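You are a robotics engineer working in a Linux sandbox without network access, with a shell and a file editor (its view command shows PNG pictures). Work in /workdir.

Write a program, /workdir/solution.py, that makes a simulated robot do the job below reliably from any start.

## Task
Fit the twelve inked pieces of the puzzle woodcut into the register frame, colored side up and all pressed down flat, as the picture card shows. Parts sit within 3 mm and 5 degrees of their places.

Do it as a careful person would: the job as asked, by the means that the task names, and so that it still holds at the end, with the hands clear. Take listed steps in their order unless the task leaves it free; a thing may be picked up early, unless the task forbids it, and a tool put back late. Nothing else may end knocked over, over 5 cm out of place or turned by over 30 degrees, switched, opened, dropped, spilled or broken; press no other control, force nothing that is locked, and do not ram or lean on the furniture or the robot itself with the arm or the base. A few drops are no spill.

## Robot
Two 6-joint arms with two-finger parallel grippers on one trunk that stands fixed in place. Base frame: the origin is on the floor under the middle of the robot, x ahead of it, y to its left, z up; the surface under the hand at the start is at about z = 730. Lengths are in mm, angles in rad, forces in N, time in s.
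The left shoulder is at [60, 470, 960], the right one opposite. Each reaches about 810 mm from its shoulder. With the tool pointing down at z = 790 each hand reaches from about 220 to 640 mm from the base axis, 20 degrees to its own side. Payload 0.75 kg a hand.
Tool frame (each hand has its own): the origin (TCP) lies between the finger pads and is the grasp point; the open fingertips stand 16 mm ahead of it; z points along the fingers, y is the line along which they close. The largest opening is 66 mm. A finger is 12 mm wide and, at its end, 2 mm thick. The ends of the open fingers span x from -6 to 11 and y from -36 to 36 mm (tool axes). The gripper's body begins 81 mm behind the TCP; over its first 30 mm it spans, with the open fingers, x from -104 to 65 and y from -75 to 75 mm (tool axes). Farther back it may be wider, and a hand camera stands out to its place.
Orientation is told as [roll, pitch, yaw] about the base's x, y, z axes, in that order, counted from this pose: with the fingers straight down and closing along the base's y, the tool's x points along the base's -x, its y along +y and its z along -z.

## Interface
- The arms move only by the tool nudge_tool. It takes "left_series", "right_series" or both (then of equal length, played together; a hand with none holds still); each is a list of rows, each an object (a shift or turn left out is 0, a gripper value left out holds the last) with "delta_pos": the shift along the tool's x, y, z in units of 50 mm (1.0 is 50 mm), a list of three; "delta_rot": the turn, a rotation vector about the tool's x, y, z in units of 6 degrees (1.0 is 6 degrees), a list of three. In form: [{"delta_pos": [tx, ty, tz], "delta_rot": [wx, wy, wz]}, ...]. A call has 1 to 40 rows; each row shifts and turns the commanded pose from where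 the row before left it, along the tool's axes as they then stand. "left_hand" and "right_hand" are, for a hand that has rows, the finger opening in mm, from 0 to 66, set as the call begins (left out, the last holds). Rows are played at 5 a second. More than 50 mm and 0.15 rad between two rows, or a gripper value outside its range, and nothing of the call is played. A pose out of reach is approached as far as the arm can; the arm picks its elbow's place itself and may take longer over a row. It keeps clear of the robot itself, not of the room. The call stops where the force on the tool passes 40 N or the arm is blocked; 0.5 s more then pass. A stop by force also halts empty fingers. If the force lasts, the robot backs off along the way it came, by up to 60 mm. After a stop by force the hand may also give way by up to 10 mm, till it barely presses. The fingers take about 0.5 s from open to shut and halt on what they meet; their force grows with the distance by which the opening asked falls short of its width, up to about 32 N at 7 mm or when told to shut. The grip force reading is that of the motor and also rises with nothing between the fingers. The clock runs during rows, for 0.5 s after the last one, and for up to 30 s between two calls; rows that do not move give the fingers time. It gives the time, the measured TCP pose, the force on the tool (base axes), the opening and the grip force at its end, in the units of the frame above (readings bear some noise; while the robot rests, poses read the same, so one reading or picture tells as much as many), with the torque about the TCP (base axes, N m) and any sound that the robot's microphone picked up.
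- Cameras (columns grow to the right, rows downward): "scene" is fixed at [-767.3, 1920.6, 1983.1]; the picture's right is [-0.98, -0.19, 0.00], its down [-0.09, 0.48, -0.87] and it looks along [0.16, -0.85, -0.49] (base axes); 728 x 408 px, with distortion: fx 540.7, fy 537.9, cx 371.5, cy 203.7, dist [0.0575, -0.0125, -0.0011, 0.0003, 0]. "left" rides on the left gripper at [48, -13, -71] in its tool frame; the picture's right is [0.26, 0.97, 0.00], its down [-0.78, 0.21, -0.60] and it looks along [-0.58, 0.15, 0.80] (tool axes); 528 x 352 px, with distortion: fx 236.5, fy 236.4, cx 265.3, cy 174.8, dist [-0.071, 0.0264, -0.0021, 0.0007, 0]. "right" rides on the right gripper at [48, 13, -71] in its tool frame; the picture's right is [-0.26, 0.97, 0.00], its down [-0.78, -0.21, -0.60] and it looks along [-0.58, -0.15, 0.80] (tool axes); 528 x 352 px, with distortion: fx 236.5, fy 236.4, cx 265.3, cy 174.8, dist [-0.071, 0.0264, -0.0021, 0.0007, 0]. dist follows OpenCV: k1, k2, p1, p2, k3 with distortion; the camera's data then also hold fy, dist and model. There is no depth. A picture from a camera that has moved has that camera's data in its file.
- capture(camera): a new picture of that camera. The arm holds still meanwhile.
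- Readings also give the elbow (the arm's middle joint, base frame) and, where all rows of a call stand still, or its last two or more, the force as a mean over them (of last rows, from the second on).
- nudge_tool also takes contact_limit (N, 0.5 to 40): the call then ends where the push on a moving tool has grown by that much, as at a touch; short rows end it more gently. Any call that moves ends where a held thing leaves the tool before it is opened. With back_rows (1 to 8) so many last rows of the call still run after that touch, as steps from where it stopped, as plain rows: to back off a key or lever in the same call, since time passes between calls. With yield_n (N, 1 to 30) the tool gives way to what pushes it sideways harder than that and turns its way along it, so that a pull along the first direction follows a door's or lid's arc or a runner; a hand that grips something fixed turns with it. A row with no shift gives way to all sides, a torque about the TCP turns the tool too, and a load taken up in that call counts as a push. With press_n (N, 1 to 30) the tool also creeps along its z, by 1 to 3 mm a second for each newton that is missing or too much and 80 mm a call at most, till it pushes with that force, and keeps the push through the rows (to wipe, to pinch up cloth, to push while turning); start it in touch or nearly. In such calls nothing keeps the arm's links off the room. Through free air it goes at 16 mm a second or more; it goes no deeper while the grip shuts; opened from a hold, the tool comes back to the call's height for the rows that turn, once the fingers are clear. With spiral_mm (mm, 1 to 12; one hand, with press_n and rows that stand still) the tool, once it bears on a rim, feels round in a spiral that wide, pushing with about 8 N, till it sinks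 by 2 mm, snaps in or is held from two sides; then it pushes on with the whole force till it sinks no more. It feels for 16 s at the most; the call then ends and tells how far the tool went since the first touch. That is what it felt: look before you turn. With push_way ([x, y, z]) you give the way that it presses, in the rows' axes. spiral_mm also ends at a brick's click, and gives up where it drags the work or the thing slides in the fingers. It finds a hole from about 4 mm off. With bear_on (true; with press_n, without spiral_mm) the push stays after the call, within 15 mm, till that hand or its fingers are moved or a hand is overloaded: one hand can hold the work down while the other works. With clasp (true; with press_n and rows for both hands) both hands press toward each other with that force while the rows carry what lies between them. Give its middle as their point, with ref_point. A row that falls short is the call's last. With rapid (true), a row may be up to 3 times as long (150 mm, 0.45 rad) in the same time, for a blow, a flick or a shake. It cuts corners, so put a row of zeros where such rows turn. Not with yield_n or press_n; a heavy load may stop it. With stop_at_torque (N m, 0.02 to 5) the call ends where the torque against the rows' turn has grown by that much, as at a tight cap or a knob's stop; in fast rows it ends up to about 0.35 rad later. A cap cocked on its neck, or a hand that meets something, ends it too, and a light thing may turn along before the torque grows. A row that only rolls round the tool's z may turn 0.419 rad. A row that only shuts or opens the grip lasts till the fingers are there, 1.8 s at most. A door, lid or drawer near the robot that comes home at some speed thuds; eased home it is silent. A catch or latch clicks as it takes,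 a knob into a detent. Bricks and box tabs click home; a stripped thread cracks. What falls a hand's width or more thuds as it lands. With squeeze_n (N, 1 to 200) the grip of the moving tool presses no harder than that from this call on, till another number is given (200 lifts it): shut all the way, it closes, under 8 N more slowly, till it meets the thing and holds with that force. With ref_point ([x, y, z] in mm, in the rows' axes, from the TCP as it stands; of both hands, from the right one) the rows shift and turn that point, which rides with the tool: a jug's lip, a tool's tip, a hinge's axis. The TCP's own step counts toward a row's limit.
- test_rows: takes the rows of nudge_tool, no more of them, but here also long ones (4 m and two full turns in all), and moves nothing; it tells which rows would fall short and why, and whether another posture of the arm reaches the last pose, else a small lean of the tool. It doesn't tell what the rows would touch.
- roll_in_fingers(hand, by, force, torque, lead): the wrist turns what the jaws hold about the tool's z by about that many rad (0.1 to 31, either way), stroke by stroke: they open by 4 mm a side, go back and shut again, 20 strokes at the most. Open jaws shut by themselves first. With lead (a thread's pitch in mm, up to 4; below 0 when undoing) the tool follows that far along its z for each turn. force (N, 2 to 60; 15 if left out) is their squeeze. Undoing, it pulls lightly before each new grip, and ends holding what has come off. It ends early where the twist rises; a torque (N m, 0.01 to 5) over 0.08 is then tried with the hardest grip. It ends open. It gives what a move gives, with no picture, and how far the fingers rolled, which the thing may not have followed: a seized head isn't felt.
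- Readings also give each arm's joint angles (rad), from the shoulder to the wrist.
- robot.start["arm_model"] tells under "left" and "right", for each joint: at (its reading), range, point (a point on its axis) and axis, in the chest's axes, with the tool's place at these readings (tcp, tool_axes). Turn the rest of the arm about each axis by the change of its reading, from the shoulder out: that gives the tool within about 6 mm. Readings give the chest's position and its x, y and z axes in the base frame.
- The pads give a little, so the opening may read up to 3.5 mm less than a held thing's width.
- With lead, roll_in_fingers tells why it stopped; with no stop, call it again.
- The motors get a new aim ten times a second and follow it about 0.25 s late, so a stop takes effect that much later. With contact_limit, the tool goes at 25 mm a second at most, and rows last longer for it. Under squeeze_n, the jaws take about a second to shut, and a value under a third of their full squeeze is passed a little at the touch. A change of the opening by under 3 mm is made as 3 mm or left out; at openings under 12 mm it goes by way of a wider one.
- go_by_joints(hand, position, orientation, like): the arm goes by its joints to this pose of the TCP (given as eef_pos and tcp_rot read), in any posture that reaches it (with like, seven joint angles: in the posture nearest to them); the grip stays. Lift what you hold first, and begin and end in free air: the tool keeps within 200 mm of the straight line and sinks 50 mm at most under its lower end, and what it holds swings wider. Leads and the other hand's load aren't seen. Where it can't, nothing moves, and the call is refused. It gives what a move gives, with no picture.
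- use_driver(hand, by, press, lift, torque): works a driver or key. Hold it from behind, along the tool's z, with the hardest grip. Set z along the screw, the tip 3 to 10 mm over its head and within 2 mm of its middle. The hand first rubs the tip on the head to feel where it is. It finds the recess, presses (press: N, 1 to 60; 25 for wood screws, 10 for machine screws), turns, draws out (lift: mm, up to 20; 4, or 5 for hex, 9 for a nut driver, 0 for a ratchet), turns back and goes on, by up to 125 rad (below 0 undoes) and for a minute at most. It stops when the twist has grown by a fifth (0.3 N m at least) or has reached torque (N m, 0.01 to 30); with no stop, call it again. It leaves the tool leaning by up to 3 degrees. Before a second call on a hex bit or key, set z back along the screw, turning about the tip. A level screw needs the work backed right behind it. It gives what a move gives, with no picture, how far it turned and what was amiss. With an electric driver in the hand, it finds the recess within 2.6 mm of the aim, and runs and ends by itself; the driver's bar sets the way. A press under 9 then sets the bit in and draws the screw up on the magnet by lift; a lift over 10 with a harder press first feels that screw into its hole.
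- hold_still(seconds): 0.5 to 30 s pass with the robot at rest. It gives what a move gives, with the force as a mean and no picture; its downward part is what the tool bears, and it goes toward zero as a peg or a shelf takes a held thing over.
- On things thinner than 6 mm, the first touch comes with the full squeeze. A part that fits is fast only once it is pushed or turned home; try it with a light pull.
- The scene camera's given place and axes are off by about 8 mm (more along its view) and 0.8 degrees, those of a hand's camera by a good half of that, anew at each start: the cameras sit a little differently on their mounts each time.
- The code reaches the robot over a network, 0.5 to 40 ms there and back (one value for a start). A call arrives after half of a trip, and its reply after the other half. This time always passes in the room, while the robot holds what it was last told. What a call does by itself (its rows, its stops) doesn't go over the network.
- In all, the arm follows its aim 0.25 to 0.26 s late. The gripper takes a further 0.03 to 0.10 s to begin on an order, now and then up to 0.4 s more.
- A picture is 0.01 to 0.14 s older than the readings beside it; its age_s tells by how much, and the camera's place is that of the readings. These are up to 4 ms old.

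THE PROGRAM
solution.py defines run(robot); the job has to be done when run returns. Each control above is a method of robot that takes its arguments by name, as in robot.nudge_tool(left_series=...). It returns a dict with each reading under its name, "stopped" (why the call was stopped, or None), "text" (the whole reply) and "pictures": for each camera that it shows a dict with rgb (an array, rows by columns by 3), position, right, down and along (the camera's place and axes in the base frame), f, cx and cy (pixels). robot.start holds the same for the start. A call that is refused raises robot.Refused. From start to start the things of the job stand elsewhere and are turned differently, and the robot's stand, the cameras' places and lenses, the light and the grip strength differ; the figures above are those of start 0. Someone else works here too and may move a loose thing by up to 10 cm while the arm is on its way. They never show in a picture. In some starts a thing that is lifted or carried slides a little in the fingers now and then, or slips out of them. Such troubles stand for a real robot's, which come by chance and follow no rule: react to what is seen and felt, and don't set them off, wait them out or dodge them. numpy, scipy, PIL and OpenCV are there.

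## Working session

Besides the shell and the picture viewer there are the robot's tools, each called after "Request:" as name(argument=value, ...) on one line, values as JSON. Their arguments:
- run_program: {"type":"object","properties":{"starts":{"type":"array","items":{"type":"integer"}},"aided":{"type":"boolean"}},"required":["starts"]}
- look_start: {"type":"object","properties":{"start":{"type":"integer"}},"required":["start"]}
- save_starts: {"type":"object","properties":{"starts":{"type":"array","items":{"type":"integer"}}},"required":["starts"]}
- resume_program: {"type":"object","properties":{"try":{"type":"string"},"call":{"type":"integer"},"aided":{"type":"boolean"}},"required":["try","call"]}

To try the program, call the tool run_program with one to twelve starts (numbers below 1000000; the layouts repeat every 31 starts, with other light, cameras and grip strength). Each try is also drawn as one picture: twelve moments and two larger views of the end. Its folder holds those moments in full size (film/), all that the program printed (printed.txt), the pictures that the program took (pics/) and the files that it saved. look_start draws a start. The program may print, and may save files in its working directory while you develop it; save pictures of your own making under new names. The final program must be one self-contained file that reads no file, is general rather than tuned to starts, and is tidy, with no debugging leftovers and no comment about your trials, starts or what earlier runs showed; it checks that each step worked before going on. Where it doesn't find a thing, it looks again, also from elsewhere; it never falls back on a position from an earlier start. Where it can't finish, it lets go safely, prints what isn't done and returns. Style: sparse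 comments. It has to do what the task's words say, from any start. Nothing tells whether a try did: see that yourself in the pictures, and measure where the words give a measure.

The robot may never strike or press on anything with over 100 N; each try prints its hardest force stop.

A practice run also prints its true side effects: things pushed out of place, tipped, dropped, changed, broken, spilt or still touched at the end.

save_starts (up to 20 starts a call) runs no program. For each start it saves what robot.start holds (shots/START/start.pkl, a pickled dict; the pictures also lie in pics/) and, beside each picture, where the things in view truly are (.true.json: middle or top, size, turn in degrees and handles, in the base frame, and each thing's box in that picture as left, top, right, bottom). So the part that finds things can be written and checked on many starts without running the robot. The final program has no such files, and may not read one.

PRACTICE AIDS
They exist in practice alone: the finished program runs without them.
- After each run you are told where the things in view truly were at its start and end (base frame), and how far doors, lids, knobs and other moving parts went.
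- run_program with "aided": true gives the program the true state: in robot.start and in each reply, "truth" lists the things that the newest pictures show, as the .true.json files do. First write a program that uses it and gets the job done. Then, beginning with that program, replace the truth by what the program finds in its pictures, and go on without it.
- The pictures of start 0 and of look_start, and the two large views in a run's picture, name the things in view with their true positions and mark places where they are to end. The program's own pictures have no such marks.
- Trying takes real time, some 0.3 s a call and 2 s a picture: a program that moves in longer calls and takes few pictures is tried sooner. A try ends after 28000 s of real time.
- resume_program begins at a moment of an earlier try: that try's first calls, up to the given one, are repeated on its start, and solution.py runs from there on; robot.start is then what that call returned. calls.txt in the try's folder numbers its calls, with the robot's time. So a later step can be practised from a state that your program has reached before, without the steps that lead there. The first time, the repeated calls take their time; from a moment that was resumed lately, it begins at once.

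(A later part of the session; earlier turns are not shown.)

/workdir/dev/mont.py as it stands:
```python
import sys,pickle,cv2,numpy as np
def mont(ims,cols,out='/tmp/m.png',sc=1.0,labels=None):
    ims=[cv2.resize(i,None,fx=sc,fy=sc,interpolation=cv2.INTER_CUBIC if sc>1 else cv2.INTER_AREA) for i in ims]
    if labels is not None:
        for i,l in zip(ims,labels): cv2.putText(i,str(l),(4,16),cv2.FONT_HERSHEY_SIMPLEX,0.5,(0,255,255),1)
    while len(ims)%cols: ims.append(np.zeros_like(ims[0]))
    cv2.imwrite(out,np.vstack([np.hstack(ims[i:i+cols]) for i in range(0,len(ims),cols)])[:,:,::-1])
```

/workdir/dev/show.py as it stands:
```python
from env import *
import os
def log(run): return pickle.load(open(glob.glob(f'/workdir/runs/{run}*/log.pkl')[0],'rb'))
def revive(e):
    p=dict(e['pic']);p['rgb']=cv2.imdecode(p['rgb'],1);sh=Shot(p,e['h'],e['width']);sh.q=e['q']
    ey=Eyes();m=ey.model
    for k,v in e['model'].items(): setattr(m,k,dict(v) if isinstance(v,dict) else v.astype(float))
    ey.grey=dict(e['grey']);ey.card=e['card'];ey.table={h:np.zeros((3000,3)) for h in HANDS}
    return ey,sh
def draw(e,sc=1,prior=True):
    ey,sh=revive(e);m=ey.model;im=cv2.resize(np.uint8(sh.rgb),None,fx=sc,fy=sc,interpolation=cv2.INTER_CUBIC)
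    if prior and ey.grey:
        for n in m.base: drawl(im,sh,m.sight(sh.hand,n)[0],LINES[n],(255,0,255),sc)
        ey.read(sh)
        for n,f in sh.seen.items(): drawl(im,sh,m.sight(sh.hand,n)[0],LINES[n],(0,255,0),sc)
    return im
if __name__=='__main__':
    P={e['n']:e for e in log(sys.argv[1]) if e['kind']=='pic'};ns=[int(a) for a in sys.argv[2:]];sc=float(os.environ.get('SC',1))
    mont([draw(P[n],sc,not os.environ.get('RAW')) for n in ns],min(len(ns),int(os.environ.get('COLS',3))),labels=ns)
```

View /workdir/start0/pics/000_scene.png

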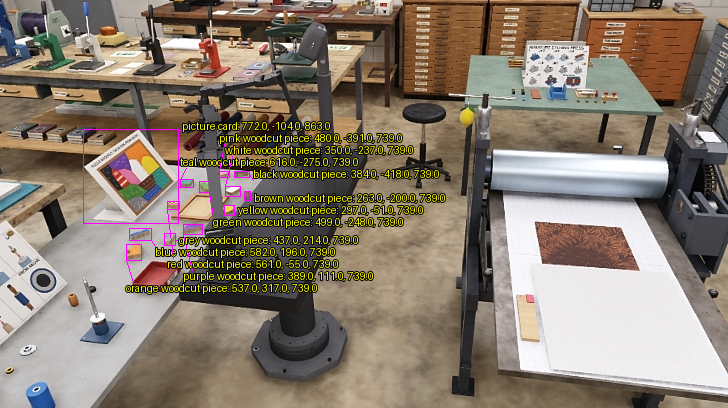

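```bash
cd /workdir; ls runs; cat runs/012_start3/notes.txt | cut -c1-190 | head -120; cat dev/env.py dev/t_play.py dev/x_jit.py dev/t_plan.py
```

```text
002_start1
003_start0
004_start0
005_start0
006_start1
006_start2
006_start3
006_start4
007_start11
007_start13
007_start15
007_start16
007_start17
007_start18
007_start19
007_start5
007_start6
007_start7
007_start8
007_start9
008_start3
009_start3
010_start3
011_start3
012_start3
013_start3
014_start3
[5 p1 7s]     grip 0 -> 0.0 25.7
[20 p8 21s]     grip 66 -> 65.9 0.0
[22 p9 23s]     grip 0 -> 0.0 24.5
[26 p11 26s]     grip 0 -> 0.0 22.9
[41 p18 40s]     grip 66 -> 65.9 0.0
[43 p19 42s]     grip 0 -> 0.0 25.0
[44 p20 42s] survey: missing []
[44 p20 42s] PLAN grey left g 9 cost 0.6 w 34.7 lean 0 at [466.6 137.7 730. ] stage None
[45 p20 57s]     travel err [ 0.7 -0.9  1.6] q [0.17, -0.32, 2.24, -0.03, 1.2, 0.12]
[46 p20 61s]     travel err [-1.5 -1.2  1.2] q [0.69, 0.79, 1.23, -0.02, 1.09, 1.37]
[47 p21 61s]   look left seen frame yellow grey red | missed {}
[48 p21 63s]     slide  by [  1.4   2.3 -34. ] err [-0.4 -0.4 -0.1] 0.38 F [0.5, -1.8, 2.0]
[49 p21 65s]     creep  by [  0.4   0.4 -10.5] err [0.2 0.6 0.1] 0.24 F [-1.2, 1.1, 3.1]
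[50 p21 67s]     grip 0 -> 33.6 33.3
[51 p21 68s]     slide  by [ 0.  0. 40.] err [-0.7  0.8 -3.4] 0.64 F [0.8, 0.1, -3.8]
[52 p22 68s]   look left seen frame yellow grey red | missed {}
[52 p22 68s]   hold grey change [-0.2 -0.6 -0.   0.2 -0.1  0.7] off home [-86.1  90.2  30.5  -0.5  -0.  -48.9] true [472. 138. 775.] yaw -139.0 tilt 1
[53 p22 72s]     travel err [ 0.7 -0.  -1.3] q [0.93, 0.78, 1.27, -0.03, 1.07, 2.48]
[54 p23 72s]   look left seen frame purple yellow grey blue | missed {}
[54 p23 72s]   hold grey change [ 0.2  0.1 -0.4 -0.2 -0.   0. ] off home [ 0.4  0.7 32.3 -0.3  0.1  0.1] true [382.  52. 777.] yaw -90.0 tilt 0
[54 p23 72s]   entry [2.2 2.2 0.  0.  0.  0. ] gap 3.2
[55 p23 74s]     slide  by [  1.6  -1.8 -17. ] err [0.8 0.3 0.6] 0.27 F [-2.4, 3.3, 2.2]
[56 p24 74s]   look left seen frame purple yellow grey blue | missed {}
[56 p24 74s]   hold grey change [-0.5  0.1  0.3  0.   0.2 -0.1] off home [ 1.7  3.5 16.1  0.1  0.2  0.1] true [385.  50. 761.] yaw -90.0 tilt 0
[56 p24 74s]   entry [2.2 2.2 0.  0.  0.  0. ] gap 3.2
[57 p24 76s]     creep  by [-1.2 -0.5 -1.9] err [ 1.3 -1.5  1.3] 0.34 F [0.1, -0.4, 0.9]
[58 p24 77s]     creep  by [-1.3  1.5 -1.3] err [ 0.3 -0.5  0.6] 0.11 F [0.5, -0.1, 1.6]
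[59 p24 79s]     creep C by [-0.3  0.5 -7.1] err [ 0.1 -0.3  0.8] 0.14 F [0.3, -1.0, 1.1]
[60 p24 80s]     creep C by [-0.1  0.3 -6.3] err [ 0.1 -0.1  1.2] 0.25 F [-2.6, 2.8, 4.5]
[61 p25 80s]   look left seen purple yellow grey | missed {'frame': 0.14}
[61 p25 80s]   hold grey change [ 0.   0.1 -0.2 -0.   0.  -0. ] off home [ 2.4  2.3  3.3 -0.1 -0.  -0.3] true [384.  50. 748.] yaw -90.0 tilt 0
[62 p25 82s]     creep C by [-3.7  3.7 -1. ] err [ 2.8 -2.4  1. ] 0.55 F [1.7, -1.6, 4.3]
[63 p25 84s]     grip 45.6 -> 45.4 0.0
[64 p25 86s]     slide  by [ 0.  0. 38.] err [-0.9  0.8 -2.4] 0.68 F [1.1, 0.0, -3.2]
[65 p26 86s]   look left seen frame purple orange yellow grey blue | missed {}
[65 p26 86s]   released grey off home [ 0.2  1.   1.2  0.   1.2 -0.5] true [383.  51. 748.] yaw -90.0 tilt 0
[65 p26 86s] PLAN blue left g 28 cost 1.4 w 23.2 lean -8 at [328.2 325.7 730. ] stage None
[66 p26 94s]     travel err [-0.4  0.7  2.1] q [0.63, 0.27, 2.19, -0.2, 0.72, -0.78]
[67 p27 94s]   look left seen frame orange yellow grey blue | missed {}
[68 p27 96s]     slide  by [  0.9  -0.7 -34.9] err [-2.3  1.6 -1.7] 0.54 F [-2.4, 1.5, 2.1]
[69 p27 97s]     creep  by [ 2.3 -1.6  1.7] err [-0.9  1.5 -1.8] 0.28 F [-1.7, 1.2, 1.1]
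[70 p27 98s]     creep  by [ 0.9 -1.5  1.8] err [ 1.1 -0.8 -1.9] 0.68 F [1.8, -2.0, -1.9]
[71 p27 101s]     creep  by [-1.1  0.8 -8.7] err [-0.3  0.4 -1. ] 0.24 F [0.5, 0.2, 1.2]
[72 p27 102s]     grip 0 -> 21.8 32.2
[73 p27 104s]     slide  by [ 0.  0. 40.] err [-0.1 -1.5  0.9] 0.51 F [-0.3, 0.3, -4.6]
[74 p28 104s]   look left seen orange yellow grey blue | missed {}
[74 p28 104s]   hold blue change [-0.1  0.4 -0.3  0.1  0.1 -0.2] off home [-333.9  -38.2   34.4   -0.9    0.2  176.7] true [336. 323. 780.] yaw 87.0 tilt 0
[76 p28 113s]     travel err [-1.7  1.  -0.1] q [0.97, 0.83, 1.17, 0.07, 1.0, 2.57]
[77 p29 113s]   look left seen frame purple yellow blue | missed {}
[77 p29 113s]   hold blue change [-0.   0.1 -0.1  0.2 -0.1  0.1] off home [-1.1 -1.7 33.8  0.1  0.2 -0.1] true [373. -10. 779.] yaw -90.0 tilt 1
[77 p29 113s]   entry [2.5 2.2 0.  0.  0.  0. ] gap 3.2
[78 p29 115s]     slide  by [  3.9  -3.5 -12.3] err [-0.5  0.6 -1.4] 0.49 F [-3.6, 5.2, 1.6]
[79 p30 115s]   look left seen yellow grey blue | missed {'frame': 0.24}
[79 p30 115s]   hold blue change [ 0.1  0.2  0.1  0.1 -0.1  0.1] off home [ 1.8  1.8 20.1 -0.1  0.4 -0. ] true [376. -13. 765.] yaw -90.0 tilt 1
[79 p30 115s]   entry [2.5 2.3 0.  0.  0.  0. ] gap 3.2
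[80 p30 117s]     creep C by [ 0.4 -0.6 -6.1] err [ 0.8 -0.7  1.1] 0.19 F [-0.5, 1.8, 2.6]
[81 p30 120s]     creep C by [ -0.8   0.7 -13. ] err [ 0.8 -1.4  1.2] 0.38 F [-0.8, 1.2, 3.6]
[82 p31 120s]   look left seen frame yellow grey blue | missed {}
[82 p31 120s]   hold blue change [ 0.3  0.4 -0.1 -0.1  0.1  0.1] off home [ 4.   3.3  3.2  0.2 -0.1  0.2] true [378. -15. 748.] yaw -90.0 tilt 0
[83 p31 122s]     creep C by [-4.6  2.7 -1.1] err [ 3.4 -1.1  1.4] 0.55 F [2.0, -0.9, 4.2]
[84 p31 123s]     grip 33.8 -> 33.6 0.1
[85 p31 125s]     slide  by [ 0.  0. 38.] err [-0.1 -0.7 -0.1] 0.16 F [1.2, -1.8, -3.6]
[86 p32 125s]   look left seen frame yellow grey blue | missed {}
[86 p32 125s]   released blue off home [ 1.9  1.6  1.7  0.5  0.8 -0.2] true [376. -13. 748.] yaw -90.0 tilt 0
[86 p32 125s] PLAN blue right g 9 cost 1.3 w 23.2 lean 0 at [370.2 -11.3 737.7] stage None
[87 p32 131s]     travel err [-1.2 -0.4  1.8] q [0.19, -0.34, 2.25, -0.03, 1.18, 0.27]
[88 p32 137s]     travel err [-0.7  0.5  1.6] q [0.99, 0.89, 0.99, -0.04, 1.23, 2.51]
[89 p33 137s]   look right seen frame purple black green brown blue | missed {}
[90 p33 139s]     slide  by [  1.3  -0.3 -33.5] err [0.4 1.5 2.3] 0.59 F [-3.2, -5.7, 1.1]
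[91 p33 140s]     creep  by [-0.4 -1.5 -2.3] err [-0.   0.4 -1.3] 0.15 F [-5.0, -7.1, 1.2]
[92 p33 143s]     creep  by [ 0.  -0.4 -9.3] err [1.5 2.1 3.6] 0.67 F [0.7, 2.0, 2.0]
[93 p33 144s]     creep  by [-1.5 -2.1 -4. ] err [-0.2 -0.4  0.5] 0.13 F [-1.8, -0.4, 2.4]
[94 p33 146s]     grip 0 -> 21.8 32.3
[95 p33 147s]     slide  by [ 0.   0.  31.5] err [-1.9 -2.7 -7.9] 1.12 F [-0.2, 0.6, -2.8]
[96 p34 147s]   look right seen frame purple black green brown blue | missed {}
[96 p34 147s]   hold blue change [ 0.2 -0.2  0.7 -0.8  0.1  0.5] off home [ 5.5 -0.4 26.9 -0.6 -1.   0.3] true [374. -16. 772.] yaw -90.0 tilt 1
[97 p34 149s]     travel err [-0.3 -1.  -3.4] q [1.0, 0.94, 0.97, -0.05, 1.23, 2.53]
[98 p35 149s]   look right seen frame purple black green brown blue | missed {}
[98 p35 149s]   hold blue change [ 0.1 -0.1 -0.   0.   0.1 -0. ] off home [ 1.2 -0.5 30.6 -0.3 -0.4 -0.1] true [374. -12. 776.] yaw -90.0 tilt 0
[98 p35 149s]   entry [1.5 2.2 0.  0.  0.  0. ] gap 3.2
[99 p35 150s]     slide  by [ 2.7 -0.3 -9. ] err [-2.3 -0.7 -1.7] 0.2 F [0.1, 0.7, 1.0]
[100 p36 150s]   look right seen frame purple black brown blue | missed {}
[100 p36 150s]   hold blue change [-0.1  0.1  0.1  0.   0.1  0. ] off home [ 2.1 -0.1 19.9 -0.1  0.  -0.1] true [374. -13. 765.] yaw -90.0 tilt 0
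[100 p36 150s]   entry [ 1.5  2.2 -0.   0.   0.   0. ] gap 3.2
[101 p36 152s]     creep  by [2.3 0.6 0.6] err [-0.3 -0.5 -0.5] 0.43 F [-2.2, -2.0, 0.6]
[102 p36 154s]     creep C by [ 0.3  0.5 -6. ] err [0.9 0.  0.6] 0.61 F [-0.9, -1.1, 1.6]
[103 p36 156s]     creep C by [ -0.9  -0.  -12. ] err [-0.4 -0.3  0.5] 0.28 F [-1.1, -1.6, 3.2]
[104 p37 156s]   look right seen frame black brown blue | missed {}
[104 p37 156s]   hold blue change [-0.   0.   0.1 -0.  -0.   0. ] off home [ 1.8  1.9  3.2  0.2 -0.  -0.2] true [376. -13. 748.] yaw -90.0 tilt 0
[105 p37 158s]     creep C by [-3.2  0.5 -0.6] err [ 2.8 -0.9  0.7] 0.26 F [1.8, 0.7, 0.5]
[106 p37 159s]     grip 33.8 -> 33.9 0.0
[107 p37 161s]     slide  by [ 0.  0. 38.] err [-1.4 -1.7 -4.3] 0.58 F [0.8, 0.4, -2.3]
[108 p38 161s]   look right seen frame purple black green brown blue | missed {}
[108 p38 161s]   released blue off home [ 2.8  1.4  1.9  0.2 -0.6 -0.4] true [376. -13. 748.] yaw -90.0 tilt 0
[108 p38 161s] PLAN blue left g 30 cost 1.3 w 23.2 lean 0 at [370.4 -12.3 737.8] stage None
[109 p38 168s]     travel err [0.7 0.5 2.7] q [0.17, -0.33, 2.25, -0.03, 1.2, 0.12]
[110 p38 174s]     travel err [-0.3  0.3 -0.9] q [1.0, 0.91, 0.96, -0.02, 1.22, 2.64]
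[111 p39 174s]   look left seen frame purple yellow grey blue | missed {}
[112 p39 176s]     slide  by [  0.5   0.  -31.2] err [ 1.1 -0.4 -0.8] 0.3 F [-4.3, 6.9, 0.7]
[113 p39 178s]     creep  by [-1.1  0.4 -9.8] err [ 0.2  0.6 -1.9] 0.08 F [-4.8, 7.4, 1.9]
[114 p39 179s]     creep  by [-0.2 -0.6  1.5] err [-0.2  1.1  0.5] 0.37 F [-2.4, 4.2, -0.1]
[115 p39 180s]     creep  by [ 0.2 -1.1 -0.5] err [ 0.6 -0.   1.7] 0.18 F [-1.1, 0.3, -0.4]
[116 p39 181s]     creep  by [-0.6  0.  -1.7] err [ 0.4 -1.2  0.5] 0.4 F [1.6, -1.5, 0.9]
[117 p39 183s]     creep  by [-0.4  1.2 -0.5] err [ 0.2  0.8 -0.1] 0.18 F [-0.1, 0.1, 0.3]
[118 p39 184s]     grip 0 -> 21.8 33.6
[119 p39 186s]     slide  by [ 0.   0.  31.3] err [ 0.5 -0.5 -1.7] 0.05 F [2.0, -4.3, -3.7]
[120 p40 186s]   look left seen frame purple yellow blue | missed {}
[120 p40 186s]   hold blue change [-0.1  0.2  0.   0.1 -0.2 -0.2] off home [ 2.8  2.  32.3  0.7  0.  -0.6] true [376. -14. 777.] yaw -90.0 tilt 0
[121 p40 187s]     travel err [-1.9  2.1 -2.3] q [1.0, 0.93, 0.97, -0.03, 1.22, 2.65]
[122 p41 187s]   look left seen frame purple yellow blue | missed {}
[122 p41 187s]   hold blue change [ 0.   0.2  0.   0.1 -0.   0. ] off home [-2.2 -1.8 31.6 -0.3  0.5 -0.2] true [373.  -9. 777.] yaw -90.0 tilt 1
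[122 p41 187s]   entry [ 1.2  2.2 -0.   0.   0.   0. ] gap 3.2
[123 p41 189s]     slide  by [  4.   -3.3 -10.2] err [ 0.1  1.2 -0.8] 0.5 F [-5.0, 6.1, 1.7]
[124 p42 189s]   look left seen frame purple yellow grey blue | missed {}
[124 p42 189s]   hold blue change [-0.   0.3 -0.   0.1  0.   0. ] off home [ 0.1  2.6 20.6 -0.2  0.4  0.3] true [377. -11. 766.] yaw -90.0 tilt 1
[124 p42 189s]   entry [1.2 2.2 0.  0.  0.  0. ] gap 3.2
[125 p42 190s]     creep  by [-0.4 -1.1 -0.2] err [ 0.2 -0.4  0.2] 0.19 F [1.3, -2.6, -0.2]
[126 p42 192s]     creep C by [-0.2  0.4 -6.7] err [ 0.2 -0.4  0.9] 0.19 F [-0.7, 1.0, 1.2]
[127 p42 195s]     creep C by [ -0.2   0.4 -12.7] err [ 0.7 -1.3  1.4] 0.3 F [-0.1, -0.3, 0.8]
[128 p43 195s]   look left seen frame grey blue | missed {'yellow': 1.0}
import sys,time; sys.path.insert(0,'/workdir/dev')
import glob
for f in sorted(glob.glob('/workdir/src/*.py')): exec(compile(open(f).read(),f,'exec'))
from data import *
from mont import mont
np.set_printoptions(precision=2,suppress=True,linewidth=170)
def rd(s,h): return pose(Rotation.from_euler('xyz',s[h+'_tcp_rot']).as_matrix(),s[h+'_eef_pos'])@DOWN
def campose(p):
    u,_,v=np.linalg.svd(np.c_[p['right'],p['down'],p['along']]);return pose(u@v,p['position'])
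def drawl(im,shot,seen,lines,col=(0,255,0),sc=1):
    for a,b in lines:
        Q=apply(seen,np.linspace(a,b,8))
        if Q[:,2].min()>8: cv2.polylines(im,[np.int32(((shot.project(Q).clip(-2e3,2e3)+.5)*sc-.5)*16)],False,col,1,cv2.LINE_AA,4)
def darkmask(rgb):
    m=(cv2.medianBlur(rgb,5).max(2)<np.percentile(rgb[:110].max(2),60)*.55).astype(np.uint8);m[:70]=0
    m=cv2.morphologyEx(m,cv2.MORPH_OPEN,np.ones((5,5)));m[-3:]=1
    n,l=cv2.connectedComponents(m);return 1-cv2.dilate((l==l[-1,0]).astype(np.uint8),np.ones((5,5))).astype(np.float32)
from show import *
np.set_printoptions(precision=0,formatter={'float':lambda x:f'{x:4.0f}'})
L=[e for e in log(sys.argv[1]) if e['kind']=='play' and e['call']>=int(sys.argv[2]) and e['call']<=int(sys.argv[3])]
for e in L:
    h=e['h'];c=backward(h,e['aim']);print(e['call'],h[0],'want',(e['path'][-1]-e['start'])*1e3,'err',(e['q']-e['path'][-1])*1e3,'res',(e['q']-c-sag(h,e['q']))*1e3,'off',e['lead'][:,0]*1e3)
print(L[-1]['lead'].T*1e3)

def run(robot):
    job = Job(Tap(robot)); R = []; rng = np.random.default_rng(1)
    for h, P in (('right', shift(400, -100, 850) @ DOWN), ('right', shift(480, -10, 850) @ turn(2, .6) @ turn(1, -.4) @ DOWN), ('right', shift(380, -250, 850) @ turn(2, -1) @ DOWN)):
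        arm = job.arms[h]; arm.reset(backward(h, P)); az = np.arctan2(*(P[:3, 3] - SHOULDER[h])[1::-1])
        for i in range(9):
            for pace in (1.5, 3, 6):
                arm.slide(shift(z=16) @ P); arm.slide(P); e0 = arm.error(P)[0]
                T = shift(*rng.normal(0, .5, 2), -11) @ P; arm.creep(T, pace=pace)
                R.append((pace, apply(turn(2, -az), e0), apply(turn(2, -az), arm.error(T)[0])))
        for pace in (1.5, 3, 6):
            A = np.array([r[2] for r in R[-27:] if r[0] == pace]); print(pace, 'mean', A.mean(0).round(2).tolist(), 'sd', A.std(0).round(2).tolist())
        A = np.array([r[1] for r in R[-27:]]); print('slide', A.mean(0).round(2).tolist(), A.std(0).round(2).tolist(), (arm.lead.T * 1000).round(1).tolist())
    pickle.dump(LOG, open('log.pkl', 'wb'))
from env import *
G={n:Grasps(n) for n in PIECES}
print({n:(len(G[n].cost)//42,round(G[n].cost.min(),1)) for n in PIECES})
for st in sorted(RUNS):
    L=pickle.load(open(f'lay{st}.pkl','rb'));ey=Eyes();m=ey.model;ey.card=L['card']
    for n,W in L['W'].items(): m.put(n,W,0)
    F=m.where('frame');out=[]
    for n in PIECES:
        if n not in m.base: continue
        g=G[n];room=Room(ey,n);W=m.where(n);H=F@shift(*HOME[n],FLOOR)
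        pk=np.array([reach_cost(m,room,h,W@g.tool,g.opening)+room.finger_cost(W@g.tool,g.width,g.opening) for h in HANDS])
        pl=np.array([reach_cost(m,room,h,H@g.tool,g.opening) for h in HANDS])
        f=lambda c:'--' if not np.isfinite(c) else f'{c:.0f}'
        out.append(f"{f((pk+g.cost).min())}/{f((pl+g.cost).min())}/{f((pk+pl+g.cost).min())}")
    print(st,F[:2,3].round(),' '.join(out))
```

```bash
cd /workdir/dev; export OMP_NUM_THREADS=1 OPENBLAS_NUM_THREADS=1; SC=0.9 COLS=3 RAW=1 python show.py 012_start3 1 3 26 21 25 43; grep -n "PLAN\|released" ../runs/012_start3/notes.txt | cut -c1-150 | tail -12
```

```text
36:[65 p26 86s]   released grey off home [ 0.2  1.   1.2  0.   1.2 -0.5] true [383.  51. 748.] yaw -90.0 tilt 0
37:[65 p26 86s] PLAN blue left g 28 cost 1.4 w 23.2 lean -8 at [328.2 325.7 730. ] stage None
64:[86 p32 125s]   released blue off home [ 1.9  1.6  1.7  0.5  0.8 -0.2] true [376. -13. 748.] yaw -90.0 tilt 0
65:[86 p32 125s] PLAN blue right g 9 cost 1.3 w 23.2 lean 0 at [370.2 -11.3 737.7] stage None
94:[108 p38 161s]   released blue off home [ 2.8  1.4  1.9  0.2 -0.6 -0.4] true [376. -13. 748.] yaw -90.0 tilt 0
95:[108 p38 161s] PLAN blue left g 30 cost 1.3 w 23.2 lean 0 at [370.4 -12.3 737.8] stage None
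126:[132 p44 199s]   released blue off home [0.7 0.8 1.3 0.5 0.1 0.5] true [376. -12. 748.] yaw -90.0 tilt 0
127:[132 p44 199s] PLAN teal right g 172 cost 1.7 w 55.2 lean -20 at [555.  -56.3 730. ] stage None
158:[156 p50 244s]   released teal off home [ 0.4  2.   1.5  0.3 -0.5  0.3] true [389. -72. 748.] yaw -90.0 tilt 0
159:[156 p50 244s] PLAN green right g 12 cost 1.4 w 35.0 lean 12 at [ 373.2 -308.8  730. ] stage None
186:[176 p56 273s]   released green off home [-1.4  1.9  0.1 -0.  -0.   0.1] true [412.  37. 748.] yaw -93.0 tilt 0
187:[176 p56 273s] PLAN brown right g 9 cost 0.9 w 31.2 lean 0 at [ 402.  -225.3  730. ] stage None
```

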